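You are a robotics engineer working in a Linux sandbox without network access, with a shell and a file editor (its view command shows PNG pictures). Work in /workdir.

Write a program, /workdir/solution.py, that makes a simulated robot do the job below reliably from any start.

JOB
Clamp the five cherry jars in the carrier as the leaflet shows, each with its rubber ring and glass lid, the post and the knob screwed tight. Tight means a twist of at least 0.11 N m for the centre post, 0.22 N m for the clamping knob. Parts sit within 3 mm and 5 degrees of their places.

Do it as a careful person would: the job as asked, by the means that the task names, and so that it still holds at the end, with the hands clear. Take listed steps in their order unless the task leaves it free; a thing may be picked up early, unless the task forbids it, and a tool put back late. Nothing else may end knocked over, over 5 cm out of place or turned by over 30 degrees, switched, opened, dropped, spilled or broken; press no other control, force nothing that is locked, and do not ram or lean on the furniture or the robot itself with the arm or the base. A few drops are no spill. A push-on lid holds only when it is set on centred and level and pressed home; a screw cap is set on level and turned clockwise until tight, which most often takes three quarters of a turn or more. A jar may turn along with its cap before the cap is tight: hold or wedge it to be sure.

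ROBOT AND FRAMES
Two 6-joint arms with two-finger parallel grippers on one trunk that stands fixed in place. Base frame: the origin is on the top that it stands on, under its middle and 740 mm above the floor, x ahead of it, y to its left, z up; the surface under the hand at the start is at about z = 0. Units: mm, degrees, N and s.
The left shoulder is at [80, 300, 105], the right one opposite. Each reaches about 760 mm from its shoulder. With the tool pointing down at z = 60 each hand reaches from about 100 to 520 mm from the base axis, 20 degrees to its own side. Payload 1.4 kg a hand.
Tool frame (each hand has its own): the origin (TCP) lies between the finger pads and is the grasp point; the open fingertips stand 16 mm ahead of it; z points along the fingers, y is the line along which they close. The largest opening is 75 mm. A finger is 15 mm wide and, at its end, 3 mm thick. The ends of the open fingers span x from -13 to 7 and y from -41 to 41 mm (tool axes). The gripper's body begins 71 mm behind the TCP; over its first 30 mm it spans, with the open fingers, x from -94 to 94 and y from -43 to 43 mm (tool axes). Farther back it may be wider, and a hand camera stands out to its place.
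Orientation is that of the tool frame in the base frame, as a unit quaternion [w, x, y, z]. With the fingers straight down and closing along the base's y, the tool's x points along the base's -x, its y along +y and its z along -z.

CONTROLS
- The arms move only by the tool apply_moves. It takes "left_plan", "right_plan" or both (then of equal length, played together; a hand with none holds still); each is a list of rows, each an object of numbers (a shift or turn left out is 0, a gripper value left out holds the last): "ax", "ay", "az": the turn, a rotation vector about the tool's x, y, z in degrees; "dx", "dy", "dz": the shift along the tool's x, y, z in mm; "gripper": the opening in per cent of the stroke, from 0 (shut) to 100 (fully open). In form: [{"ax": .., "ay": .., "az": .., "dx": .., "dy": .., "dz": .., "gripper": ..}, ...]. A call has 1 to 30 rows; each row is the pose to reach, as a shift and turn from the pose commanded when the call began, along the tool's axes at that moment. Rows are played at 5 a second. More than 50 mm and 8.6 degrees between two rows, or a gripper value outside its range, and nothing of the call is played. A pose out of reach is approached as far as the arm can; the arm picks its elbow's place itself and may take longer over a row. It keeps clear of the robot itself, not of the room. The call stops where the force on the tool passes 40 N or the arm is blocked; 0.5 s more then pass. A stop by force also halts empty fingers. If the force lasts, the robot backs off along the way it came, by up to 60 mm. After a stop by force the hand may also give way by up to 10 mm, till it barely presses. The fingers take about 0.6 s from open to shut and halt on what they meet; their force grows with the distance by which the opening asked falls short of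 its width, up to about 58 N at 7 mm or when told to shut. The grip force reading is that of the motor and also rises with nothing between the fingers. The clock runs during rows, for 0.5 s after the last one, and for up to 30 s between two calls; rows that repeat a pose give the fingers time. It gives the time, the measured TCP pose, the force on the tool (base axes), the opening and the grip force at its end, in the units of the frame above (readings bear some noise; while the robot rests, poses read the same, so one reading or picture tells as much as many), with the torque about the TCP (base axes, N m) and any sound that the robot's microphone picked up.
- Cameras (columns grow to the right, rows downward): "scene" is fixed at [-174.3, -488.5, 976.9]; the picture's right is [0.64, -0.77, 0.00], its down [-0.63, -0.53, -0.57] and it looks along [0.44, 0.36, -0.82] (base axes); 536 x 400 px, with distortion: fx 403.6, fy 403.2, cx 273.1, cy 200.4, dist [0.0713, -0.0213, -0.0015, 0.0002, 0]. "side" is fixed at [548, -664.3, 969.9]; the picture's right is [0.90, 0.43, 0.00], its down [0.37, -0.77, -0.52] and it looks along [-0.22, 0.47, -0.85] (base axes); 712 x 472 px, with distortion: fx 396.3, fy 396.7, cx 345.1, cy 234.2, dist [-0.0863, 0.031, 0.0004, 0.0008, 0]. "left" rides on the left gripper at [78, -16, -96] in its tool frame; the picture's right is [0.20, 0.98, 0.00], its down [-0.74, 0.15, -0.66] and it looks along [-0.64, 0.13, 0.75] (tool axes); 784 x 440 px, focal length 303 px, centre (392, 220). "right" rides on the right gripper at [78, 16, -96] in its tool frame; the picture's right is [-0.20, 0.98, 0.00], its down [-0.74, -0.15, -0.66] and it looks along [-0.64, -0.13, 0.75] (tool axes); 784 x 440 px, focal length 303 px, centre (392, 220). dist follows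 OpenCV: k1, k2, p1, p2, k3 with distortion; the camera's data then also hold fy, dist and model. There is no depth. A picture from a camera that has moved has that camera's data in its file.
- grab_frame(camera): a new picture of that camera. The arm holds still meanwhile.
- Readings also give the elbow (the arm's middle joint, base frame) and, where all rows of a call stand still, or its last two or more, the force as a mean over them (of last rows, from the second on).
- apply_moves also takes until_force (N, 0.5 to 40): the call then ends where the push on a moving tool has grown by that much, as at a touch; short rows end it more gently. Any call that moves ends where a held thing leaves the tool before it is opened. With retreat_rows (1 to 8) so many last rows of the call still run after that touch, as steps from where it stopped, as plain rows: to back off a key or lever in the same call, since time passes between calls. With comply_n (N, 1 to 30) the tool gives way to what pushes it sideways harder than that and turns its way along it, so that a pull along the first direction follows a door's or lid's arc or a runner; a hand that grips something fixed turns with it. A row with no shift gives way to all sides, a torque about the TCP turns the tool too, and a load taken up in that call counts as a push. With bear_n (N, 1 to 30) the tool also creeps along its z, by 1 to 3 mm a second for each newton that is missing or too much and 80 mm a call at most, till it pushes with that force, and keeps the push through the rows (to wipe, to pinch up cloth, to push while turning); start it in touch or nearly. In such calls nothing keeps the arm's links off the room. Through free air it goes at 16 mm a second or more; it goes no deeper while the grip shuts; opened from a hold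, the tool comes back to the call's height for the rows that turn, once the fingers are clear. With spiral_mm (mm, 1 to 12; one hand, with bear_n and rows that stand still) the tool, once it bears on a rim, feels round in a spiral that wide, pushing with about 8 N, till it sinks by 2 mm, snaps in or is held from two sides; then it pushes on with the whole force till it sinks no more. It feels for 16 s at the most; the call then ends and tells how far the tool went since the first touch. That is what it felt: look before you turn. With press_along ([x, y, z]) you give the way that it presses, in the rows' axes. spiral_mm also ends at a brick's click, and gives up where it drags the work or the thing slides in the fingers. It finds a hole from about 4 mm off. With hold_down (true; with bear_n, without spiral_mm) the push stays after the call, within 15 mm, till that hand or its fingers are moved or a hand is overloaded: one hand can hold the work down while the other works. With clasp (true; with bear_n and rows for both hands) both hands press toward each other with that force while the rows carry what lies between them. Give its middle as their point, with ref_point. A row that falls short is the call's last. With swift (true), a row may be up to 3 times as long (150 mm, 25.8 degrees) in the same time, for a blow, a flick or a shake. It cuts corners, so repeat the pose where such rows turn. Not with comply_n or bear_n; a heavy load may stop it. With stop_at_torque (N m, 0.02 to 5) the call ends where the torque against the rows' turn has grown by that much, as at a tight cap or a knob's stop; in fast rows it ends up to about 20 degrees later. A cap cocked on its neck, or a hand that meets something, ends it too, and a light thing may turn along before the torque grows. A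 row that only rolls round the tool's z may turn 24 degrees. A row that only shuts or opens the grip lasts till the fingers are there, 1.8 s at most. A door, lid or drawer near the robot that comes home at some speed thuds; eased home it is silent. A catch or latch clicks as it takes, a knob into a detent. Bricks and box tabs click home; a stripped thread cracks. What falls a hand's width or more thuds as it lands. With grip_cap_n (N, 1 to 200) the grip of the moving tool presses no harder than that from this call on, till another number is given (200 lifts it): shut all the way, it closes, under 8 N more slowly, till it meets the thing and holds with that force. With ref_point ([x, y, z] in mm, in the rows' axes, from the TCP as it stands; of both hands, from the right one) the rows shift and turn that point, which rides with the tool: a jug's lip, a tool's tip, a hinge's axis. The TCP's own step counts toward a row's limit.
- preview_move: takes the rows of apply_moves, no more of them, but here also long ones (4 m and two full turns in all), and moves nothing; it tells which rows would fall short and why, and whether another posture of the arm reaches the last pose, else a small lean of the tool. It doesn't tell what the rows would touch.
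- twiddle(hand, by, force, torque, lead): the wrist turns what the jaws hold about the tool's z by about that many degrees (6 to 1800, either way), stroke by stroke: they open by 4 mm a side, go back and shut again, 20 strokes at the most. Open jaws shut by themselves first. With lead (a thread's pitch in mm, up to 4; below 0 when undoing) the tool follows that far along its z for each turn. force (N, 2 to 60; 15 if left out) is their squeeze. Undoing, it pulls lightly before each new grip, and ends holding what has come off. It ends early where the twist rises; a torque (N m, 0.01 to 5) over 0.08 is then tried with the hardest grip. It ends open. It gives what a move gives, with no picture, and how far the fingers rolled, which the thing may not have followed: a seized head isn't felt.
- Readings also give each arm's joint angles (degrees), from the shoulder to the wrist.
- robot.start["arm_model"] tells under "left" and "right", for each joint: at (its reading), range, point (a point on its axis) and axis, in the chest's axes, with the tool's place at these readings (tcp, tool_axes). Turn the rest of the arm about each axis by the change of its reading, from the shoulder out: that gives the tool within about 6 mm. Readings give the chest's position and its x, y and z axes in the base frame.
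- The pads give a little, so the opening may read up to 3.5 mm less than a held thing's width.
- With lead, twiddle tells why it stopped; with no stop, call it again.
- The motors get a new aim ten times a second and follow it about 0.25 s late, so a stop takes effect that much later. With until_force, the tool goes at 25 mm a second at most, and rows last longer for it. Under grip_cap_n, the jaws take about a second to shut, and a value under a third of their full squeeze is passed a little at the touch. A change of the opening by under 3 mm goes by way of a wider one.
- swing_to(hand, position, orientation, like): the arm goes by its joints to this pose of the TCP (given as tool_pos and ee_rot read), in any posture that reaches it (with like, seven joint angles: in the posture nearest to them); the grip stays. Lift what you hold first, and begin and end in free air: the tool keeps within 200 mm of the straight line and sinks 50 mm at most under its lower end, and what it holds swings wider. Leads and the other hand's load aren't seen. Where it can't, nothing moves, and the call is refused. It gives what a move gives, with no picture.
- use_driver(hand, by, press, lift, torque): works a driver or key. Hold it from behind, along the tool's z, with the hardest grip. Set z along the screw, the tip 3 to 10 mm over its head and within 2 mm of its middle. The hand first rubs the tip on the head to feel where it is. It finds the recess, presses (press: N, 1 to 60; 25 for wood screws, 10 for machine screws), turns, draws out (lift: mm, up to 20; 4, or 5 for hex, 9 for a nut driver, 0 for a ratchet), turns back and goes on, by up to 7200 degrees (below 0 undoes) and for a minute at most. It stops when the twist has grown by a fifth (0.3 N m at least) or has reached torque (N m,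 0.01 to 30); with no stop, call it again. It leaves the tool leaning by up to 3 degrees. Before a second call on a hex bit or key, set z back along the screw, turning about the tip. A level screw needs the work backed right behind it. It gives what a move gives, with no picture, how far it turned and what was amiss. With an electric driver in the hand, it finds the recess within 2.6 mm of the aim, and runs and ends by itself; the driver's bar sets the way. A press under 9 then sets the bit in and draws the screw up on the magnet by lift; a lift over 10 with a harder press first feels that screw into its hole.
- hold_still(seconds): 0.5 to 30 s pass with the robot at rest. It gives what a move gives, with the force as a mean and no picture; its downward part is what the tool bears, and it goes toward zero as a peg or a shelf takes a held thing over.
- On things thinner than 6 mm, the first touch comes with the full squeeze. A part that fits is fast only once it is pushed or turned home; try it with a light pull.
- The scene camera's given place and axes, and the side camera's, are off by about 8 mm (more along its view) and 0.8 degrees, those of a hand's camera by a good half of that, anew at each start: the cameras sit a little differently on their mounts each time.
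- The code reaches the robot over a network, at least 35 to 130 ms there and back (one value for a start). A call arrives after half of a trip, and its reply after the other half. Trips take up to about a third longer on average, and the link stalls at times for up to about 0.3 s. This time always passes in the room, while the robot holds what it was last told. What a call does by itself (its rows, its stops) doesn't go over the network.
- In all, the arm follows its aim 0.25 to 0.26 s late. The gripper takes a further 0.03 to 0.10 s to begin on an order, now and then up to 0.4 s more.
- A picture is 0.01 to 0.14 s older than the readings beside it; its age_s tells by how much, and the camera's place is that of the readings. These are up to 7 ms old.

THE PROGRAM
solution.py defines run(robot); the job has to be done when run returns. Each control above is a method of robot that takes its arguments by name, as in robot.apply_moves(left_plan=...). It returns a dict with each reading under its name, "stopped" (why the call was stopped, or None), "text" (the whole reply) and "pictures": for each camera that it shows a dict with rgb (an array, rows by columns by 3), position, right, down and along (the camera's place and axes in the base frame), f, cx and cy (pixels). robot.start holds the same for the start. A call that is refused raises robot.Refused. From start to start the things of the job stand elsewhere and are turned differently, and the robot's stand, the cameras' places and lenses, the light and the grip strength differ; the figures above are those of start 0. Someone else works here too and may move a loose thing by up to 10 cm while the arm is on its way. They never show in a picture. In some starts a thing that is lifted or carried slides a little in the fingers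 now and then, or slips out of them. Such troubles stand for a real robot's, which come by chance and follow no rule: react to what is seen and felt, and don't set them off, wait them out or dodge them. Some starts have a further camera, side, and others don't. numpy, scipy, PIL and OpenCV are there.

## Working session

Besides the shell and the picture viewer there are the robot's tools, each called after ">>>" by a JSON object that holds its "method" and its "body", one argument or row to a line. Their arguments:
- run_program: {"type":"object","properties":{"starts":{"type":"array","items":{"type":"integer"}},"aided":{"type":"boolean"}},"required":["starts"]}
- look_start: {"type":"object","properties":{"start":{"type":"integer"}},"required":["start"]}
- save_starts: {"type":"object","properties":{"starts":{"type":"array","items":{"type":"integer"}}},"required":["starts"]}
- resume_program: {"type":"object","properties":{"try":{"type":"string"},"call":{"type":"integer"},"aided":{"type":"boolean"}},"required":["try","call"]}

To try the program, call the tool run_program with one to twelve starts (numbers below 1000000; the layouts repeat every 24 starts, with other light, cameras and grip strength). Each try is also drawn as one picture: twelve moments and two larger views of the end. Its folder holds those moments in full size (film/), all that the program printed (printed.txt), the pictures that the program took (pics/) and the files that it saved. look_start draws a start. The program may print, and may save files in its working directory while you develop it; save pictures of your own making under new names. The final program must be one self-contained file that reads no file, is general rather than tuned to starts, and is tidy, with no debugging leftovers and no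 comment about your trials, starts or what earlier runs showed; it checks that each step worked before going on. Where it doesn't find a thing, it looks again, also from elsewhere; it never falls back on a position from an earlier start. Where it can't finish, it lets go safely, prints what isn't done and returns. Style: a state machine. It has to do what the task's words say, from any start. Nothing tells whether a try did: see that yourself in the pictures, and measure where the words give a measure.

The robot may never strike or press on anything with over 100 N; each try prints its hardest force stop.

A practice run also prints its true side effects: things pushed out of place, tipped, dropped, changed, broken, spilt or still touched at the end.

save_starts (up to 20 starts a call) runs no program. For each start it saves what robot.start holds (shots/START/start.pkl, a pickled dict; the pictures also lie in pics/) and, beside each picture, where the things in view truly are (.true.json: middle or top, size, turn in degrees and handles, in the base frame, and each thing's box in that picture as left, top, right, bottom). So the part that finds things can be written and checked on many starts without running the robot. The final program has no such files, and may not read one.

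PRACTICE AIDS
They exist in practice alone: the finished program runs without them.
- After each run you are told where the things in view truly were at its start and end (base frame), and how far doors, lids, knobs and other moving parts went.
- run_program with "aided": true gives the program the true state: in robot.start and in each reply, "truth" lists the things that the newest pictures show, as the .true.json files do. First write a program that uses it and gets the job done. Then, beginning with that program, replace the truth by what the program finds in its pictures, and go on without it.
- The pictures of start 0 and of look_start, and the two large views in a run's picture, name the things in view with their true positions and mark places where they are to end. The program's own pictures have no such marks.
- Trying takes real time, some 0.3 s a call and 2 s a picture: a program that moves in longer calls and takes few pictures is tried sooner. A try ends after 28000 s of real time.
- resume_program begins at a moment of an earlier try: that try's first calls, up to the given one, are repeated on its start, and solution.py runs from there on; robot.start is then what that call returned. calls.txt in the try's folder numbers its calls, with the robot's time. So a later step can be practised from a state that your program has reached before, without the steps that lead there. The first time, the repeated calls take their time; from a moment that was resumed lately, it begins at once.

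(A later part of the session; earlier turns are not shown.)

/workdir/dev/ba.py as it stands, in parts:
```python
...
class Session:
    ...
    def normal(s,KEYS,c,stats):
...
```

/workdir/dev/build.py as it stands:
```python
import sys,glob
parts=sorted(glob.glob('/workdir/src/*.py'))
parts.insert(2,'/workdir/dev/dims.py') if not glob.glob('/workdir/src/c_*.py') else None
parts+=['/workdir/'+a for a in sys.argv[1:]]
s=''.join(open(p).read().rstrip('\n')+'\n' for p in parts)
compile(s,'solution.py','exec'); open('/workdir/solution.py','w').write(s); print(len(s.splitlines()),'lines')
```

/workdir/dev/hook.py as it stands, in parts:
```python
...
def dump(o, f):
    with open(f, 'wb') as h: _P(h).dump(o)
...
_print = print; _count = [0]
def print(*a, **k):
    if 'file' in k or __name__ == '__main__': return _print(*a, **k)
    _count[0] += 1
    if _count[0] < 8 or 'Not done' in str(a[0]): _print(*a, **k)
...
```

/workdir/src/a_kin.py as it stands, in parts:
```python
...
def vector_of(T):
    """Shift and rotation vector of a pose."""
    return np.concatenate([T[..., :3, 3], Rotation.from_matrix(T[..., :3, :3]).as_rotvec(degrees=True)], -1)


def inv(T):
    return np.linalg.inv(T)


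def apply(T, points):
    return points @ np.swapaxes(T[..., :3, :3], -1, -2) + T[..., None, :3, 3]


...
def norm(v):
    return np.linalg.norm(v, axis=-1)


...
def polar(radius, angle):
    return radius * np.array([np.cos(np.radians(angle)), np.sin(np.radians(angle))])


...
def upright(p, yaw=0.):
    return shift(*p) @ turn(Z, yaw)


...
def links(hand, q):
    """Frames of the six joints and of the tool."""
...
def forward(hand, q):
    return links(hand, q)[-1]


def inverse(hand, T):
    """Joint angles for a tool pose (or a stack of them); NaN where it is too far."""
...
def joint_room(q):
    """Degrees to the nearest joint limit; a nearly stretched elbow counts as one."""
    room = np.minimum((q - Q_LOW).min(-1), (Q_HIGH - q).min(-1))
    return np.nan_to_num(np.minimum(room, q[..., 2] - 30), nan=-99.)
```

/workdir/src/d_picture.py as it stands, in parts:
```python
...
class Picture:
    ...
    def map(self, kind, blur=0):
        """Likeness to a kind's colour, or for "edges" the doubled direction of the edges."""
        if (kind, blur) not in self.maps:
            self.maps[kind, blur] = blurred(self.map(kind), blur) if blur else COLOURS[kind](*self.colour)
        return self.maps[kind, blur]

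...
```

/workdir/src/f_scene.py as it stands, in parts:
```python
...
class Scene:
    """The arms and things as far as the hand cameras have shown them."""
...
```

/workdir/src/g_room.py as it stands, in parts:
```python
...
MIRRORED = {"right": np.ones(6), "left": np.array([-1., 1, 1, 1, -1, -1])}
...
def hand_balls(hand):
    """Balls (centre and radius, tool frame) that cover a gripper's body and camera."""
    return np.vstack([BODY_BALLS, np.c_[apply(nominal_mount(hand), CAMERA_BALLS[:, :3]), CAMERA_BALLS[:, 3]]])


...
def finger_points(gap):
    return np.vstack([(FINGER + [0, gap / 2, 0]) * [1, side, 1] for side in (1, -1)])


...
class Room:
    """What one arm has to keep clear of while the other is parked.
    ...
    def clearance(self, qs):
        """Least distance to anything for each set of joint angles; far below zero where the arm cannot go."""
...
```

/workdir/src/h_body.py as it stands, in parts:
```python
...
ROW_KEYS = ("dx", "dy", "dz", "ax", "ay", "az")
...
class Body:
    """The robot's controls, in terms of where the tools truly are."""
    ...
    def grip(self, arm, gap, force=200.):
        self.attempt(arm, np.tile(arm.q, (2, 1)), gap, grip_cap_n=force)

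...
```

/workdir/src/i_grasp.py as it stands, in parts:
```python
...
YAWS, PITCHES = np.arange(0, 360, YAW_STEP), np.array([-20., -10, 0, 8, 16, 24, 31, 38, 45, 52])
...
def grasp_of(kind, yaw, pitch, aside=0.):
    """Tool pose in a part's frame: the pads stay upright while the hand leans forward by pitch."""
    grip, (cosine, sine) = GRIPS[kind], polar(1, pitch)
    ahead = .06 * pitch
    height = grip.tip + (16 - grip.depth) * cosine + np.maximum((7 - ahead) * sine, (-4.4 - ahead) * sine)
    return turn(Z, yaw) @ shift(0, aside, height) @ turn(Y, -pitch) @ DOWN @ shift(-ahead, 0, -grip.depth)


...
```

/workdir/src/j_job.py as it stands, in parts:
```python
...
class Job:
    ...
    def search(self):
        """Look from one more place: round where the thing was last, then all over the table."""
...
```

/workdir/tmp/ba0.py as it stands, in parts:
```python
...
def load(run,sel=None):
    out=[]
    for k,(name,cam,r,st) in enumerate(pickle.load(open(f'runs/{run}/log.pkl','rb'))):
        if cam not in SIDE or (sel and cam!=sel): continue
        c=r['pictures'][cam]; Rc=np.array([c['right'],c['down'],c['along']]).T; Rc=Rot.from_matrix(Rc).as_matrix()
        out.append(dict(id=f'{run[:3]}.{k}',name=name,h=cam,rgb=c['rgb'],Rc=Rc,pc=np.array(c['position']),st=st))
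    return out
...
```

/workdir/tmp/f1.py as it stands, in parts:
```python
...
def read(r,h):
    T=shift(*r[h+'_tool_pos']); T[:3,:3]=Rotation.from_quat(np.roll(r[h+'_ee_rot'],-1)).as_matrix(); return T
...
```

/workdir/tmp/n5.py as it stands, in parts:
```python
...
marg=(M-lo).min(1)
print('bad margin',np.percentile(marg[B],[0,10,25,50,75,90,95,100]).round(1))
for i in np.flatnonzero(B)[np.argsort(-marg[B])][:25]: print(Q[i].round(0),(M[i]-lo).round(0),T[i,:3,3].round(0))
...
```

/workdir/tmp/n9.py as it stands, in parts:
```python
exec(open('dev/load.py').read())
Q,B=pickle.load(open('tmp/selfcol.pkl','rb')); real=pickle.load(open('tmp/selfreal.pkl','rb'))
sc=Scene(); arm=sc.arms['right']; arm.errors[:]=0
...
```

```bash
cd /workdir && cat > tmp/n10.py <<'E'
exec(open('dev/load.py').read())
import re,collections
out=pickle.load(open('runs/022_start24/prev.pkl','rb'))
sc=Scene(); arm=sc.arms['right']; arm.errors[:]=0
g=collections.defaultdict(list)
for kind,at,i,q,t in out: g[kind,at].append((i,q,t))
Q=[];B=[]
for (kind,at),L in g.items():
    room=Room(sc,arm,75,snug=[1]); tab=np.full(500,' '); tab2=np.full(500,' ')
    for i,q,t in L:
        ok='every row' in t or not re.search(r'row [\d, ]*5 ',t)
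        tab[i]='.' if ok else 'X'; c=room.clearance(q)[0]; tab2[i]='.' if c>1.5 else 'X' if c<-15 else 'x'
        Q.append(q); B.append(not ok)
    print(kind,at)
    for r in range(10): print('  %3d |'%PITCHES[r],''.join(tab.reshape(10,50)[r,::2]),'|',''.join(tab2.reshape(10,50)[r,::2]),'|')
pickle.dump((np.array(Q),np.array(B)),open('tmp/selfcol2.pkl','wb'))
E
timeout 200 python tmp/n10.py
```

```text
lid (44, -159)
  -20 | XXXXXXXXXXXXXXX      XXXX | XXXXXXXXXXXXXXX      XXXX |
  -10 | XXXXXXXXXXXXXXXXX     XXX | XXXXXXXXXxXXXXXXX     XXX |
    0 | XXXX..XXXXXXXXXX       XX | XXXXXxXXXXXXXXXX       XX |
    8 | XXXXX.XXXXXXXXXX        X | XXXXXXXXXXXXXXXX        X |
   16 | XXXXX.XXXXXXXXX         X | XXXXXXXXXXXXXXX         X |
   24 | XXXXXXXXXXXXXX            | XXXXXXXXXXXXXX            |
   31 |  XXXXXXXXXXXXX            |  XXXXXXXXXXXXX            |
   38 |  XXXXXXXXXXXX             |  XXXXXXXXXXXX             |
   45 |   XXXXXXXXXX              |   XXXXXXXXXX              |
   52 |         XXX               |         XXX               |
lid (38, -118)
  -20 | .XXXXXXXXXXXXXXXX     XX. | xxxxXXXXXXXXxxxxX     XXX |
  -10 | .XXXXXXXXXXXXXXXX      X. | xxxxXXXXXXXXxxxxx      xx |
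    0 | XXXXXXXXXXXXXXXX       XX | xxxxXXXXXXXXxxxx       Xx |
    8 | XXXXXXXXXXXXXXXX        X | xxxxXXXxxXXXxxxx        x |
   16 | XXXXXXXXXX.XXXX         X | xxxxXXxxxxXXxxx         x |
   24 | XXXXXXXXX...XXX           | xxxxXxxXXxxXxxx           |
   31 | XXXXXXXXX...XX            | xxxxxxxXXxxxxx            |
   38 |  XXXX.XXXX.X.             |  xxxxxXXXXxxx             |
   45 |   XXX.XXXXXX.             |   xxxxXXXXxxx             |
   52 |   XXXX   XXX              |   xxxx   Xxx              |
jar (27, -147)
  -20 | XX..XXXXXXXXXXX       XXX | xxxxXXXXXXXxxxx       Xxx |
  -10 | X...XXXXXXXXXXXXX      XX | xxxxXXXXXXXxxxxxx      xx |
    0 | X...XXXXXXXXXXXXX      XX | xxxxXXxxxXxxxxxxx      xx |
    8 | X.....XXXX.XXXXX        . | xxxxxxxXXXxxxxxx        x |
   16 | XX.....XXX...XXX          | xxxxxxxXXXxxxxxx          |
   24 | XX....XXXX...XX           | xxxxxxXXXXxxxxx           |
   31 |  XX...XXXX...X            |  xxxxxXXXXxxxx            |
   38 |   XX..XXXX...X            |   xxxxXXXX.xxx            |
   45 |   XX..XXXX..X             |   xxxxXXXXxxx             |
   52 |       XXXX..              |       XXXXXx              |
jar (87, -163)
  -20 | XX......XXXXXXXXX   XXXXX | xxxxxxxXXXXxxxxXX   XXxxx |
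  -10 | XX......XXXXXXXX     XXXX | xxxxxxxxxxxxxxxX     Xxxx |
    0 | XX....XX.XXXXXX       XXX | xxxxxxXxxxxxxxx       xxx |
    8 | XX...XXX.XXXXXX       XXX | xxxxxXXXXxxxxxx       xxx |
   16 | XX...XXXXXXXXX         XX | xxxxxXXXXxxxxx         xx |
   24 | XX..XXXXXXXXX           X | xxxxXXXXXxxxx           x |
   31 | XX..XXXXXXXXX           X | xxxxXXXXXxxxx           x |
   38 | XXX.XXXXXXXX              | xxxxXXXXXxxx              |
   45 |  XX.XXXXXXX               |  xxxXXXXXxx               |
   52 |   XXX  XXX                |   xxX  XXx                |
jar (115, -420)
  -20 | .XXXXXX   XXXXXXXXX...... | xxxxxXX   XXxxxxxxxxxxx.x |
  -10 | .XXXXX     XXXXXXXX...... | xxxxxX     Xxxxxxxxxxxxxx |
    0 | .XXXX       XXXXXXX.XXXX. | xxxxx       xxxxxxxxxXXxx |
    8 | .XXXX       XXXXXXX.XXXX. | xxxxx       xxxxxxxXXXXXx |
   16 | XXXX         XXXXXX.XXXX. | xxxx         xxxxxxXXXXXx |
   24 | XXX           XXXXXXXXXXX | xxx           xxxxxXXXXXx |
   31 | XX            XXXXXXXXXXX | xx            xxxxxXXXXXx |
   38 | XX             XXXXXXXXXX | xx             xxxxXXXXXx |
   45 | X               XXXXXXXXX | x               xxxXXXXXx |
   52 |                  XXX  XXX |                  xxX  XXx |
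lid (163, -258)
  -20 | ..XXXX.XXXXXXX XXXXXXX... | xxXXXxxXXXXXXX XXXXXxx... |
  -10 | .XXXXX.XXXXXX   XXXXXX... | XXXXXXxxxXXXX   XXXXxx... |
    0 | XXXXXXXXXXXX      XXXXX.. | XXXXXXxxxXXX      XXxxx.x |
    8 | XXXXXXXXXXX       XXXXXX. | XXXXXxxxxXX       XXxxxxx |
   16 | XXXXXXXXXX         XXXXX. | XXXXXxXxxX         XxxXxx |
   24 | XXXXXXXXX           XXXXX | XXXXXXXxx           xxXXx |
   31 | XXXXXXXX             XXXX | XXXXXXXx             xXXX |
   38 | XXXXXXX               XXX | XXXXXXX               XXX |
   45 | X  XXX                 XX | X  XXX                 XX |
   52 | X  X                      | X  X                      |
lid (162, -372)
  -20 | .....XXXX   XXXXXX....... | xx...xXXX   XXXXXXxxx.xxx |
  -10 | X....XXX     XXXXX....XXX | Xx..xxXX     XXxxxxxxxXXX |
    0 | X...XXX       XXXX....XXX | Xx..xxX       XxxxxxxxXXX |
    8 | X.XXXXX       XXXXX..XXXX | Xx.xxxX       XxxxxxxXXXX |
   16 | X.XXXX         XXXX..XXXX | Xxxxxx         xxxxxxXXXX |
   24 | XXXXX           XXXXXXXXX | Xxxxx           xxxxxXXXX |
   31 | XXXX             XXXXXXXX | Xxxx             xxxxXXXX |
   38 | XXXX              XXXXXXX | XXXx              xXxXXXX |
   45 | XXX                XXX  X | XXX                XXX  X |
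   52 | X                   XX  X | X                   XX  X |
jar (174, -304)
  -20 | .....XXXXXXX  XXXXXX..... | xxxx..xxXXXX  XXXXxx....x |
  -10 | XXX..XXXXXX    XXXXXX.... | XXXx.xxxXXX    XXXxx....x |
    0 | XXX.XXXXXX      XXXXX...X | XXXx.xxxXX      XXxxx..xX |
    8 | XXX.XXXXX        XXXXX..X | XXXXxxxxX        Xxxxx.xX |
   16 | XXXXXXXX         XXXXX..X | XXXxxxxx         XxxxxxxX |
   24 | XXXXXXX           XXXXXXX | XXXxXxx           xxxXxXX |
   31 | XXXXXXX            XXXXXX | XXXXXxx            xxXXxX |
   38 | XXXXXX              XXXXX | XXXXXx              xXXXX |
   45 |  XXXX                XXXX |  XXXX                XXXX |
   52 |  XXX                  XXX |  XXX                  XXX |
washer (70, -70)
  -20 | ...XXXXXXXXXXXXX      ... | XXxXXXXXXXXXXXXX      XXX |
  -10 | ..XXXXXXXXXXXXXX      ... | XxxXXXXXXXXXXXXX      XXX |
    0 | XXXXXXXXXXXXXXX        XX | XxXXXXXXXXXXXXX        XX |
    8 | XXXXXXXXXXXXXXX        XX | XXXXXXXXXXXXXXX        XX |
   16 | XXXXXXXXXXXXXXX         X | XXXXXXXXXXXXXXX         X |
   24 | XXXXXXXXX...XX          X | XXXXXXXXXxxXXX          X |
   31 | XXXXXXXX.....X            | XXXXXXXXx.xxXX            |
   38 | XXXXXXXX.....             | XXXXXXXXX..xx             |
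   45 |  XXXXXXX.....             |  XXXXXXXX....             |
   52 |  XXXXX X....              |  XXXXX XXxxx              |
lid (149, -411)
  -20 | .....XXX   XXXXXX........ | ..xxxxXX   XXXXXXxxxx.... |
  -10 | .....XX     XXXXX.....XX. | ...xxxX     XxXXXxxxxxxxx |
    0 | .....X       XXX.....XXX. | ..xxxx       xxXXxxxxXXXx |
    8 | .....X       XXX.....XXXX | ..xxxx       xxxxxxxxXXXX |
   16 | ...X.         .X..X.XXXXX | ..xxx         xxxxxxxXXXX |
   24 | ..XX           ...XXXXXXX | .xxx           xxxxxXXXXX |
   31 | ..X            ...XXXXXXX | xxx            xxxxxXXXXX |
   38 | XXX             ..XXXXXXX | Xxx             xxxxXXXXX |
   45 | XX               .XXXXXXX | Xx               xxxXXXXX |
   52 | X                 XXX  XX | X                 xXX  XX |
```

```bash
cd /workdir && cat > tmp/n11.py <<'E'
exec(open('dev/load.py').read())
from scipy.optimize import minimize
Q,B=pickle.load(open('tmp/selfcol.pkl','rb')); Q2,B2=pickle.load(open('tmp/selfcol2.pkl','rb'))
k=(Q[:,2]>120)|B|(np.abs(Q[:,0])>50); Q=np.vstack([Q[k],Q2]); B=np.r_[B[k],B2]
fr=links('right',Q); T=fr[6]; print(len(Q),B.sum())
hb=hand_balls('right'); f32=np.float32
groups={'tip':(finger_points(75.)[finger_points(75.)[:,2]>-30],0),'root':(finger_points(75.)[finger_points(75.)[:,2]<=-30],0),'body':(hb[:12,:3],hb[:12,3]),'cyl':(hb[12:15,:3],hb[12:15,3]),'cam':(hb[15:19,:3],hb[15:19,3]),'plug':(hb[19:,:3],hb[19:,3])}
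W={g:apply(T,p).astype(f32) for g,(p,r) in groups.items()}
U={g:apply(inv(fr[1])@T,p).astype(f32) for g,(p,r) in groups.items()}
def seg(P,x,y,z0,z1): return np.sqrt((P[...,0]-x)**2+(P[...,1]-y)**2+(P[...,2]-np.clip(P[...,2],z0,z1))**2)
def box(P,lo,hi):
    d=np.maximum(lo-P,P-hi); return norm(np.maximum(d,0))+np.minimum(d.max(-1),0)
feat={}
for g,(p,r) in groups.items():
    feat[g,'up']=(seg(U[g],0,0,0,264)-r).min(1)
    feat[g,'base']=(seg(W[g],60,-300,0,80)-r).min(1)
    feat[g,'plate']=(box(W[g],np.array([24,-400,-50.]),np.array([96,-200,10.]))-r).min(1)
    feat[g,'foot']=(seg(W[g],0,0,0,50)-r).min(1)
    feat[g,'pole']=(seg(W[g],0,0,0,1500)-r).min(1)
names=list(feat); M=np.array([feat[k] for k in names]).T
lo=M[~B].min(0)
for n,l,m in zip(names,lo,M.T): print(n,np.sort(m[~B])[:6].round(0),(m[B]<l).sum(),(( (M-lo).argmin(1)==names.index(n))&B).sum())
marg=(M-lo).min(1)
print('bad margin',np.percentile(marg[B],[0,25,50,75,80,85,90,95,99,100]).round(1),(marg[B]>0).sum())
for m in (2,5,10,15): print(m,(marg[~B]<m).sum(),(marg[B]>m).sum())
for i in np.flatnonzero(B)[np.argsort(-marg[B])][:14]: print(Q[i].round(0),T[i,:3,3].round(0),[(names[j],round(float((M[i]-lo)[j]))) for j in np.argsort(M[i]-lo)[:3]])
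E
timeout 300 python tmp/n11.py
```

```text
4300 1360
('tip', 'up') [44. 45. 46. 46. 47. 47.] 22 12
('tip', 'base') [39. 41. 47. 47. 51. 51.] 16 5
('tip', 'plate') [-6. -3. -1.  3.  4.  4.] 14 90
('tip', 'foot') [45. 55. 57. 58. 60. 60.] 36 1
('tip', 'pole') [43. 54. 54. 55. 56. 56.] 33 4
('root', 'up') [44. 46. 46. 46. 46. 46.] 343 480
('root', 'base') [47. 48. 51. 57. 57. 59.] 149 8
('root', 'plate') [12. 13. 17. 18. 21. 22.] 19 26
('root', 'foot') [44. 49. 54. 57. 60. 60.] 98 19
('root', 'pole') [31. 31. 31. 32. 32. 33.] 86 43
('body', 'up') [46. 46. 47. 48. 53. 54.] 216 27
('body', 'base') [63. 64. 68. 69. 71. 72.] 187 1
('body', 'plate') [33. 39. 41. 42. 42. 46.] 17 2
('body', 'foot') [70. 73. 78. 81. 84. 84.] 104 7
('body', 'pole') [41. 41. 42. 43. 44. 46.] 81 9
('cyl', 'up') [66. 67. 67. 69. 70. 71.] 282 141
('cyl', 'base') [88. 90. 91. 93. 97. 97.] 223 3
('cyl', 'plate') [53. 65. 65. 67. 69. 71.] 15 3
('cyl', 'foot') [102. 104. 104. 104. 104. 107.] 134 140
('cyl', 'pole') [59. 66. 67. 69. 71. 72.] 97 30
('cam', 'up') [20. 20. 21. 23. 23. 23.] 146 90
('cam', 'base') [47. 47. 49. 50. 50. 53.] 248 195
('cam', 'plate') [-8.  0. 16. 16. 23. 26.] 9 5
('cam', 'foot') [48. 54. 57. 57. 59. 60.] 5 6
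('cam', 'pole') [-2. -2. -2. -2. -1.  0.] 3 1
('plug', 'up') [32. 40. 50. 51. 55. 58.] 107 1
('plug', 'base') [52. 62. 72. 73. 77. 79.] 97 8
('plug', 'plate') [36. 51. 59. 62. 62. 66.] 12 1
('plug', 'foot') [63. 66. 73. 82. 93. 93.] 0 0
('plug', 'pole') [25. 25. 25. 25. 27. 29.] 4 2
bad margin [-85.8 -17.8  -4.7   6.5   9.3  12.5  16.5  22.4  32.1  35.6] 518
2 41 461
5 86 393
10 195 257
15 329 163
[-51.  18. 125.  79.  19.  34.] [ 107. -405.   42.] [(('tip', 'plate'), 36), (('cam', 'up'), 56), (('tip', 'up'), 58)]
[123. -13. 135.  64.   8. -49.] [  27. -147.   53.] [(('tip', 'plate'), 35), (('root', 'up'), 38), (('cyl', 'foot'), 40)]
[133. -10. 137.  65.  16. -53.] [  27. -147.   53.] [(('tip', 'plate'), 35), (('root', 'up'), 35), (('tip', 'up'), 50)]
[128.  -5. 132.  67.  14. -43.] [  27. -147.   53.] [(('tip', 'plate'), 35), (('cyl', 'foot'), 36), (('root', 'up'), 44)]
[108. -23. 139.  60.  -6. -50.] [  27. -147.   53.] [(('root', 'pole'), 35), (('root', 'up'), 35), (('tip', 'plate'), 36)]
[-80.  -1. 130.  70.  -7.  19.] [ 115. -420.   53.] [(('tip', 'plate'), 34), (('cam', 'up'), 52), (('root', 'up'), 53)]
[114. -17. 136.  61.  -0. -45.] [  27. -147.   52.] [(('root', 'pole'), 34), (('tip', 'plate'), 36), (('cyl', 'pole'), 36)]
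[ 71. -11. 137.  65. -17.  55.] [  27. -147.   53.] [(('root', 'up'), 34), (('tip', 'plate'), 35), (('root', 'plate'), 48)]
[-78. -11. 134.  66.  -4.  23.] [ 115. -420.   53.] [(('tip', 'plate'), 34), (('root', 'up'), 47), (('tip', 'up'), 49)]
[126. -17. 138.  64.   9. -61.] [  27. -147.   53.] [(('root', 'up'), 33), (('tip', 'plate'), 35), (('tip', 'up'), 49)]
[116. -20. 137.  62.  -0. -57.] [  27. -147.   52.] [(('root', 'up'), 33), (('tip', 'plate'), 35), (('cyl', 'foot'), 45)]
[-74. -21. 138.  63.   0.  27.] [ 115. -420.   52.] [(('tip', 'plate'), 33), (('root', 'up'), 39), (('tip', 'up'), 46)]
[ 83. -18. 144.  53.   0.  98.] [  38. -118.   18.] [(('root', 'foot'), 32), (('body', 'foot'), 33), (('cyl', 'foot'), 35)]
[-86.  -4. 132.  70.  -9.  27.] [ 115. -420.   53.] [(('tip', 'plate'), 32), (('root', 'up'), 39), (('tip', 'up'), 42)]
```

```bash
cd /workdir && cat > tmp/n12.py <<'E'
exec(open('dev/load.py').read())
from scipy.optimize import minimize
Q,B=pickle.load(open('tmp/selfcol.pkl','rb')); Q2,B2=pickle.load(open('tmp/selfcol2.pkl','rb'))
k=(Q[:,2]>120)|B|(np.abs(Q[:,0])>50); Q=np.vstack([Q[k],Q2]); B=np.r_[B[k],B2]
fr=links('right',Q); T=fr[6]; TU=inv(fr[1])@T; print(len(Q),B.sum())
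# hand spheres; capsules (a,b,r) in world and upper-arm frames
H0=np.array([[0,38,0,10],[0,-38,0,10],[-20,45,-45,22],[-20,-45,-45,22],[-65,30,-75,25],[-65,-30,-75,25],[-44,0,-110,40],[-44,0,-160,35],[85,18,-105,20],[85,55,-110,12],[10,0,-100,20]],float)
C0=np.array([[60,-300,20,60,-300,100,45],[60,-360,10,60,-240,10,35],[0,0,20,0,0,50,50],[0,0,50,0,0,800,35],[0,0,0,0,0,264,35]],float); up=np.array([0,0,0,0,1],bool)
def unpack_(x): return x[:H0.size].reshape(-1,4),x[H0.size:].reshape(-1,7)
def dist(x,grad=False):
    H,C=unpack_(x); P=np.stack([apply(TU if u else T,H[:,:3]) for u in up],2)  # n,h,c,3
    a,d=C[:,:3],C[:,3:6]-C[:,:3]; t=np.clip(((P-a)*d).sum(-1)/(d*d).sum(-1),0,1); v=P-a-t[...,None]*d; n=norm(v)
    return n-H[:,3,None]-C[:,6],v/n[...,None],t
y=np.where(B,-1.,1.)
def loss(x,s,tau):
    D,u,t=dist(x); m=D.min((1,2)); w=np.exp(-(D-m[:,None,None])/tau); z=w.sum((1,2)); w/=z[:,None,None]; d=m-tau*np.log(z)
    L=np.logaddexp(0,-y*d/s); Lr=4*np.log1p(L/4); g=-y/s/(1+np.exp(np.clip(y*d/s,-50,50)))/(1+L/4); w=w*g[:,None,None]
    wu=w[...,None]*u
    gH=np.c_[sum(np.einsum('nhi,nij->hj',wu[:,:,c],(TU if up[c] else T)[:,:3,:3]) for c in range(len(up))),-w.sum((0,2))]
    gC=np.c_[-(wu*(1-t[...,None])).sum((0,1)),-(wu*t[...,None]).sum((0,1)),-w.sum((0,1))]
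    return Lr.sum()+.001*((x-x0)**2).sum(), np.r_[gH.ravel(),gC.ravel()]+.002*(x-x0)
x0=np.r_[H0.ravel(),C0.ravel()]; x=x0.copy()
for s,tau in ((5,3),(2,1.5),(1,.5)):
    x=minimize(loss,x,args=(s,tau),jac=True,method='L-BFGS-B',options=dict(maxiter=250)).x
    D=dist(x)[0]; d=D.min((1,2)); print(s,'bad passed',(d[B]>0).sum(),np.sort(d[B])[-5:],'good lost',(d[~B]<0).sum(),np.sort(d[~B])[:5])
H,C=unpack_(x); print(H.round(0)); print(C.round(0))
cnt=np.zeros(D.shape[1:],int)
for Di in D[np.abs(d)<6]: cnt[np.unravel_index(Di.argmin(),Di.shape)]+=1
print(cnt)
E
timeout 550 python tmp/n12.py
```

```text
4300 1360
5 bad passed 50 [4.6  4.81 5.06 5.47 7.43] good lost 56 [-8.52 -7.86 -6.52 -5.85 -5.43]
2 bad passed 41 [3.25 3.51 3.59 3.78 4.35] good lost 40 [-8.33 -6.61 -5.25 -4.11 -4.04]
1 bad passed 36 [2.77 2.8  3.1  3.53 4.43] good lost 41 [-8.14 -6.31 -6.09 -5.16 -4.87]
[[  -0.   43.   -4.   16.]
 [  -3.  -36.   -4.   20.]
 [   0.   60.  -57.   15.]
 [  -2.  -57.  -57.   18.]
 [ -63.   35.  -65.   42.]
 [ -67.  -50.  -62.   31.]
 [ -39.   -5. -111.   47.]
 [ -44.    0. -160.   35.]
 [  97.   20. -112.   15.]
 [  97.   47. -103.   -5.]
 [  23.   16. -103.   29.]]
[[  33. -300.   28.   56. -292.  103.   53.]
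 [  59. -373.   38.   58. -226.   37.   35.]
 [ -34.  -21.   10.  -55.   -3.   73.   75.]
 [ -11.    8.   50.   -1.    3.  800.    7.]
 [ -19.    4.    2.  -42.   -2.  260.   54.]]
[[ 3 46 15  0  9]
 [ 2 87  0  0  6]
 [ 4 20  1  0 34]
 [ 8 29  0  0 34]
 [ 4  9 14  0 13]
 [ 5 14 12  0 13]
 [ 1  0  0  0  0]
 [ 0  0  0  0  0]
 [12  5  4  5 68]
 [ 3  3  3  0 26]
 [ 3  2  0  0  4]]
```

```bash
cd /workdir && cat tmp/m1.py | head -30; cat > tmp/n13.py <<'E'
exec(open('dev/load.py').read())
ims=[]
for s,cam in ((11,'scene'),(5,'scene'),(20,'side'),(11,'side')):
    f=f'shots/{s}/pics/000_{cam}'
    j=json.load(open(f+'.json')); im=cv2.imread(f+'.png')
    R=np.array([j['right'],j['down'],j['along']]); K=np.array([[j['f'],0,j['cx']],[0,j.get('fy',j['f']),j['cy']],[0,0,1]])
    def pr(P): return cv2.projectPoints((np.array(P,float)-j['position'])@R.T,np.zeros(3),np.zeros(3),K,np.array(j.get('dist',[0]*5),float))[0][:,0]
    c=pr([[0,0,120]])[0]; k=4; S=480
    big=cv2.warpAffine(im,np.array([[k,0,S/2-k*c[0]],[0,k,S/2-k*c[1]]]),(S,S),flags=cv2.INTER_CUBIC)
    for r,z in ((45,0),(45,45),(30,110),(20,200),(20,300)):
        for p in pr(np.c_[polar(r,np.arange(0,360,15)).T,np.full(24,z)]): cv2.circle(big,tuple(np.round((p-c)*k+S/2).astype(int).tolist()),1,(0,255,255),-1)
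    ims.append(big)
cv2.imwrite('tmp/a.png',np.hstack(ims))
E
timeout 100 python tmp/n13.py
```

```text
exec(open('dev/load.py').read())
ORDER=[1,2,3,4,5,6,7,8,10,11,12,13,14,15,16,17,0,9]
def survey(run):
    V,tr=pickle.load(open(run+'/survey.pkl','rb')); sc=Scene()
    for a in sc.arms.values(): a.gap=74.9
    sc.survey([(sc.arms[V[i]['hand']],inverse(V[i]['hand'],cam_of(V[i]['pic'])@inv(nominal_mount(V[i]['hand']))),V[i]['pic']['rgb']) for i in ORDER]); return sc,V,truth_things(tr)
if __name__=='__main__':
  for run in sorted(glob.glob('runs/009_*'))[int(sys.argv[1])::2]:
    t0=time.time(); sc,V,OB=survey(run); print(run[-2:],round(time.time()-t0),end='s'); dump(sc,f'tmp/scene{run[-2:]}.pkl')
    for k in FOOTPRINTS:
        L=sorted(sc.all(k),key=lambda t:-t.credit); tr=[T for kk,T in OB if kk==k]
        print('',k[:4],' '.join((f"{min(norm((t.at-T[:3,3])[:2]) for T in tr):.0f}" if tr else "+")+(f"[{t.credit:.1f}]" if t.credit<2 else '') for t in L),end=';')
    print([round(yaw_of(t.pose)%360) for t in sc.all('ring')])
```

View /workdir/tmp/a.png

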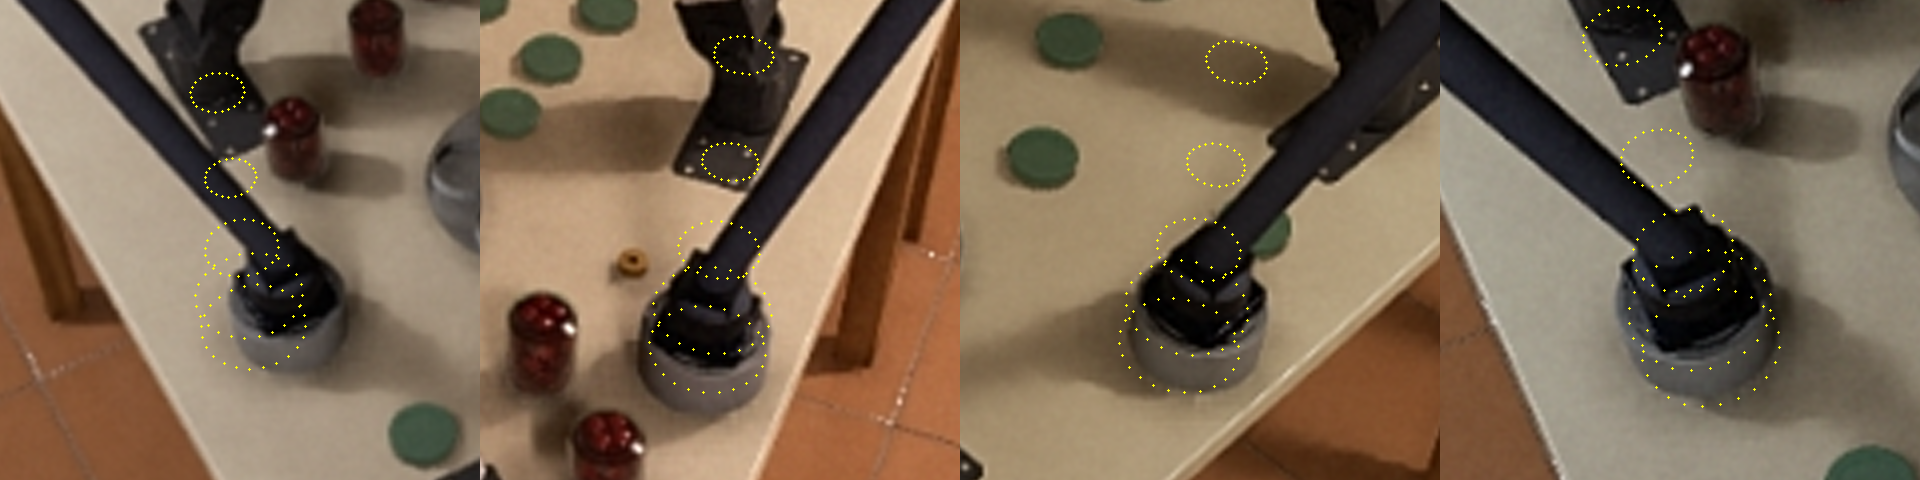

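```bash
cd /workdir && cat > dev/x3.py <<'E'
H_=np.array([[0,43,-4,16],[-3,-36,-4,20],[0,60,-57,15],[-2,-57,-57,18],[-63,35,-65,42],[-67,-50,-62,31],[-39,-5,-111,47],[97,20,-112,15],[23,16,-103,29]],float)
C_=np.array([[33,-300,28,56,-292,103,53],[59,-373,38,58,-226,37,35],[-34,-21,10,-55,-3,73,75],[-19,4,2,-42,-2,260,54]],float)
def d_(q):
    fr=links('right',q); out=[]
    for i,c in enumerate(C_):
        P=apply(inv(fr[1])@fr[6] if i==3 else fr[6],H_[:,:3]); a,d=c[:3],c[3:6]-c[:3]; t=np.clip((P-a)@d/(d@d),0,1)
        out.append((norm(P-a-t[...,None]*d)-H_[:,3]-c[6]).min(-1))
    return np.min(out,0)
def run(robot):
    out=[]; sc=Scene(); b=Body(robot,sc); rng=np.random.default_rng(1)
    for hand,gap in (('right',75),('left',75),('right',36),('left',12)):
        arm=sc.arms[hand]; b.grip(arm,gap); aim=forward(hand,arm.q); n=0
        while n<(330 if gap>70 else 130):
            qs=[]
            while len(qs)<3:
                at=[rng.uniform(0,260),rng.uniform(-500,20),rng.choice([0,0,0,30,70])]
                if norm(np.array(at[:2])-[60,-300])<105 or norm(np.array(at[:2]))<70: continue
                q=inverse('right',upright(at)@grasp_of(rng.choice(['lid','jar']),rng.uniform(0,360,40),rng.uniform(-20,45,40)))
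                q=q[joint_room(q)>2]
                if len(q): q=q[np.abs(d_(q)+(75-gap)/8)<9]
                if len(q):
                    high=q[0]-[0,8,32,0,0,0]
                    if d_(high)>20 and joint_room(high)>1: qs.append((q[0]*MIRRORED[hand],high*MIRRORED[hand]))
            way=[]; now=arm.q
            for q,high in qs: way+=list(np.linspace(now,high,5)[1:])+list(np.linspace(high,q,4)[1:])+[high]; now=high
            rows=[dict(zip(ROW_KEYS,map(float,s))) for s in vector_of(inv(aim)@forward(hand,np.array(way)))]
            try: t=robot.preview_move(**{hand+'_plan':rows})['text']
            except robot.Refused as e: continue
            out.append((hand,gap,[q for q,_ in qs],t)); n+=1
    pickle.dump(out,open('prev.pkl','wb')); _print(len(out))
E
python dev/build.py dev/hook.py dev/x3.py
```

```text
2133 lines
```

>>> {"method": "run_program", "body": {
  "starts": [24],
  "aided": true
}}

```text
start 24: the program ran to its end; ended at 90 s after 930 calls; force stops 0; side effects: none; picture: runs/023_start24/film.png
truly, at the start (base frame, mm): jar carrier middle [302.0, -48.0, 11.0], turned -80.0 degrees; cherry jar middle [366.0, 282.0, 38.0], turned 0.0 degrees; rubber ring middle [513.0, 394.0, 18.0], turned 176.0 degrees; glass lid middle [184.0, -499.0, 7.0], turned 73.0 degrees; cherry jar middle [248.0, 194.0, 38.0], turned 130.0 degrees; rubber ring middle [507.0, 314.0, 18.0], turned 176.0 degrees; glass lid middle [162.0, -372.0, 7.0], turned -24.0 degrees; cherry jar middle [692.0, 243.0, 38.0], turned -174.0 degrees; rubber ring middle [501.0, 234.0, 18.0], turned 176.0 degrees; glass lid middle [648.0, -426.0, 7.0], turned 36.0 degrees; cherry jar middle [180.0, 327.0, 38.0], turned -131.0 degrees; rubber ring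 middle [496.0, 154.0, 18.0], turned 176.0 degrees; glass lid middle [150.0, -226.0, 7.0], turned 71.0 degrees; cherry jar middle [196.0, 428.0, 38.0], turned 43.0 degrees; rubber ring middle [490.0, 75.0, 18.0], turned 176.0 degrees; glass lid middle [275.0, -353.0, 7.0], turned -73.0 degrees
truly, at the end (base frame, mm): jar carrier middle [302.0, -48.0, 11.0], turned -80.0 degrees; cherry jar middle [366.0, 282.0, 38.0], turned 0.0 degrees; rubber ring middle [513.0, 394.0, 18.0], turned 176.0 degrees; glass lid middle [184.0, -499.0, 7.0], turned 73.0 degrees; cherry jar middle [248.0, 194.0, 38.0], turned 130.0 degrees; rubber ring middle [507.0, 314.0, 18.0], turned 176.0 degrees; glass lid middle [162.0, -372.0, 7.0], turned -24.0 degrees; cherry jar middle [692.0, 243.0, 38.0], turned -174.0 degrees; rubber ring middle [501.0, 234.0, 18.0], turned 176.0 degrees; glass lid middle [648.0, -426.0, 7.0], turned 36.0 degrees; cherry jar middle [180.0, 327.0, 38.0], turned -131.0 degrees; rubber ring middle [496.0, 154.0, 18.0], turned 176.0 degrees; glass lid middle [150.0, -226.0, 7.0], turned 71.0 degrees; cherry jar middle [196.0, 428.0, 38.0], turned 43.0 degrees; rubber ring middle [490.0, 75.0, 18.0], turned 176.0 degrees; glass lid middle [275.0, -353.0, 7.0], turned -73.0 degrees
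920
```

```bash
cd /workdir && ls runs/023_start24 && cat > tmp/n14.py <<'E'
exec(open('dev/load.py').read())
import re,collections
src=open('dev/x3.py').read().split('def run')[0]; exec(src)
out=pickle.load(open('runs/023_start24/prev.pkl','rb'))
rows=[]; why=collections.Counter()
for hand,gap,qs,t in out:
    m=re.search(r'row ([\d, ]+) \(row (\d+): (.*?); short',t)
    bad=set(int(x) for x in m.group(1).split(',')) if m else set()
    why[m.group(3)[:20] if m else 'ok']+=1
    for i,q in enumerate(qs):
        if 8*i+4 in bad: continue
        rows.append((hand=='right',gap,8*i+7 in bad,*(q*MIRRORED[hand])))
A=np.array(rows,float); print(why,len(A))
pickle.dump(A,open('tmp/selfcol3.pkl','wb'))
d=d_(A[:,3:])
for h,g in ((1,75),(0,75),(1,36),(0,12)):
    k=(A[:,0]==h)&(A[:,1]==g)
    print(h,g,k.sum(),[(lo,round(A[k&(d>=lo)&(d<lo+3),2].mean(),2)) for lo in range(-18,9,3) if (k&(d>=lo)&(d<lo+3)).any()])
E
timeout 100 python tmp/n14.py
```

```text
calls.txt
film
film.png
pics
prev.pkl
printed.txt
solution.py
Counter({'the arm would meet t': 707, 'joint 4 at its end (': 111, 'ok': 90, 'joint 6 at its end (': 7, "the arm can't take t": 5}) 2483
1 75 892 [(-9, np.float64(0.92)), (-6, np.float64(0.84)), (-3, np.float64(0.62)), (0, np.float64(0.4)), (3, np.float64(0.14)), (6, np.float64(0.08))]
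0 75 904 [(-9, np.float64(0.88)), (-6, np.float64(0.8)), (-3, np.float64(0.7)), (0, np.float64(0.35)), (3, np.float64(0.11)), (6, np.float64(0.06))]
1 36 347 [(-15, np.float64(0.87)), (-12, np.float64(0.75)), (-9, np.float64(0.76)), (-6, np.float64(0.52)), (-3, np.float64(0.47)), (0, np.float64(0.26)), (3, np.float64(0.21))]
0 12 340 [(-18, np.float64(0.66)), (-15, np.float64(0.64)), (-12, np.float64(0.5)), (-9, np.float64(0.57)), (-6, np.float64(0.45)), (-3, np.float64(0.31)), (0, np.float64(0.29))]
```

```bash
cd /workdir && cat > tmp/n15.py <<'E'
exec(open('dev/load.py').read())
from scipy.optimize import minimize
Q,B=pickle.load(open('tmp/selfcol.pkl','rb')); Q2,B2=pickle.load(open('tmp/selfcol2.pkl','rb')); A=pickle.load(open('tmp/selfcol3.pkl','rb'))
exec(open('dev/x3.py').read().split('def run')[0])
Q=np.vstack([Q,Q2]); B=np.r_[B,B2]; k=np.abs(d_(Q))<25; Q,B=Q[k],B[k]
G=np.r_[np.full(len(Q),75.),A[:,1]]; Q=np.vstack([Q,A[:,3:]]); B=np.r_[B,A[:,2]>0]
fr=links('right',Q); T=fr[6]; TU=inv(fr[1])@T; T1=inv(fr[0])@T; print(len(Q),B.sum())
rng=np.random.default_rng(int(sys.argv[1]))
F0=np.array([[0,3,0,18],[0,20,-57,17],[-65,8,-62,32]],float)
H0=np.array([[-45,0,-100,50],[97,20,-112,15],[55,16,-103,22],[15,10,-100,29]],float)
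C0=np.array([[60,-300,20,60,-300,60,45],[59,-373,38,58,-226,37,35],[-10,0,10,-20,0,73,65],[-30,0,100,-150,0,500,25],[-19,0,2,-40,0,260,54],[0,0,-40,20,0,0,45]],float); frames=[T,T,T,T,TU,T1]
def unpack_(x): return x[:F0.size].reshape(-1,4),x[F0.size:F0.size+H0.size].reshape(-1,4),x[F0.size+H0.size:].reshape(-1,7)
nf=len(F0)
def dist(x):
    F,H,C=unpack_(x); f=F[None,:,:3]+np.outer(G/2,[0,1,0])[:,None]
    L=np.concatenate([f,f*[1,-1,1],np.broadcast_to(H[:,:3],(len(G),len(H),3))],1); R=np.r_[F[:,3],F[:,3],H[:,3]]
    P=np.stack([apply(M,L) for M in frames],2)
    a,d=C[:,:3],C[:,3:6]-C[:,:3]; t=np.clip(((P-a)*d).sum(-1)/(d*d).sum(-1),0,1); v=P-a-t[...,None]*d; n=norm(v)
    return n-R[:,None]-C[:,6],v/n[...,None],t
y=np.where(B,-1.,1.)
def loss(x,s,tau):
    D,u,t=dist(x); m=D.min((1,2)); w=np.exp(-(D-m[:,None,None])/tau); z=w.sum((1,2)); w/=z[:,None,None]; d=m-tau*np.log(z)
    L=np.logaddexp(0,-y*d/s); Lr=4*np.log1p(L/4); g=-y/s/(1+np.exp(np.clip(y*d/s,-50,50)))/(1+L/4); w=w*g[:,None,None]
    wu=w[...,None]*u
    gH=np.c_[sum((wu[:,:,c]@M[:,:3,:3]).sum(0) for c,M in enumerate(frames)),-w.sum((0,2))]
    gF=gH[:nf]+gH[nf:2*nf]*[1,-1,1,1]
    gC=np.c_[-(wu*(1-t[...,None])).sum((0,1)),-(wu*t[...,None]).sum((0,1)),-w.sum((0,1))]
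    return Lr.sum()+.002*((x-x0)**2).sum(), np.r_[gF.ravel(),gH[2*nf:].ravel(),gC.ravel()]+.004*(x-x0)
x0=np.r_[F0.ravel(),H0.ravel(),C0.ravel()]; x=x0+rng.normal(size=len(x0))*4*int(sys.argv[1])
for s,tau in ((4,2.5),(2,1),(1,.4)):
    x=minimize(loss,x,args=(s,tau),jac=True,method='L-BFGS-B',options=dict(maxiter=200)).x
    D=dist(x)[0]; d=D.min((1,2)); print(s,'bad passed',(d[B]>0).sum(),(d[B]>2).sum(),(d[B]>4).sum(),'good lost',(d[~B]<0).sum(),(d[~B]<-2).sum(),(d[~B]<-4).sum())
for p in unpack_(x): print(p.round(0).astype(int).tolist())
cnt=np.zeros(D.shape[1:],int)
for Di in D[np.abs(d)<6]: cnt[np.unravel_index(Di.argmin(),Di.shape)]+=1
print(cnt)
E
(timeout 550 python tmp/n15.py 0 > tmp/o0.txt & timeout 550 python tmp/n15.py 1 > tmp/o1.txt; wait); cat tmp/o0.txt tmp/o1.txt
```

```text
4220 2192
4 bad passed 208 82 36 good lost 198 92 31
2 bad passed 186 78 28 good lost 199 90 26
1 bad passed 188 76 28 good lost 202 89 25
[[-5, -1, -5, 23], [-5, 15, -57, 25], [-75, 10, -64, 29]]
[[-58, 1, -85, 53], [90, 19, -116, 19], [63, 17, -107, 20], [17, 8, -94, 25]]
[[56, -300, 20, 56, -299, 60, 37], [60, -370, 35, 59, -225, 34, 35], [-31, -7, 0, -80, -17, 61, 82], [-13, -1, 77, -202, -11, 476, 34], [-15, 2, 7, -36, -20, 259, 53], [-5, 0, -37, 17, 7, -6, 40]]
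[[  0 102  75   4  11   3]
 [  0  40   3   4  58  47]
 [  0  22  44  41  40  14]
 [  0 175  12   0  10   6]
 [  0  58   0   0  89  24]
 [  0  19  15  13  44  11]
 [  0   0   8  10   1   2]
 [  0 108  48  47 573  54]
 [  0  12   0   0  31   0]
 [  0   2   0   0   2   0]]
4220 2192
4 bad passed 209 82 36 good lost 200 92 31
2 bad passed 186 79 28 good lost 199 89 26
1 bad passed 188 76 28 good lost 202 89 25
[[-5, -1, -5, 23], [-5, 15, -57, 24], [-75, 10, -64, 29]]
[[-58, 1, -85, 54], [90, 19, -116, 19], [63, 17, -107, 20], [17, 8, -94, 25]]
[[56, -300, 20, 56, -299, 60, 37], [60, -370, 35, 59, -225, 34, 35], [-31, -7, 0, -80, -17, 61, 82], [-13, -1, 77, -202, -11, 476, 34], [-15, 2, 7, -36, -20, 259, 53], [-5, 0, -37, 17, 7, -6, 40]]
[[  0 102  75   4  11   3]
 [  0  40   3   4  58  47]
 [  0  22  44  41  40  14]
 [  0 175  12   0  10   6]
 [  0  58   0   0  89  24]
 [  0  19  15  13  44  11]
 [  0   0   8  10   1   2]
 [  0 108  48  47 573  54]
 [  0  12   0   0  31   0]
 [  0   2   0   0   2   0]]
```

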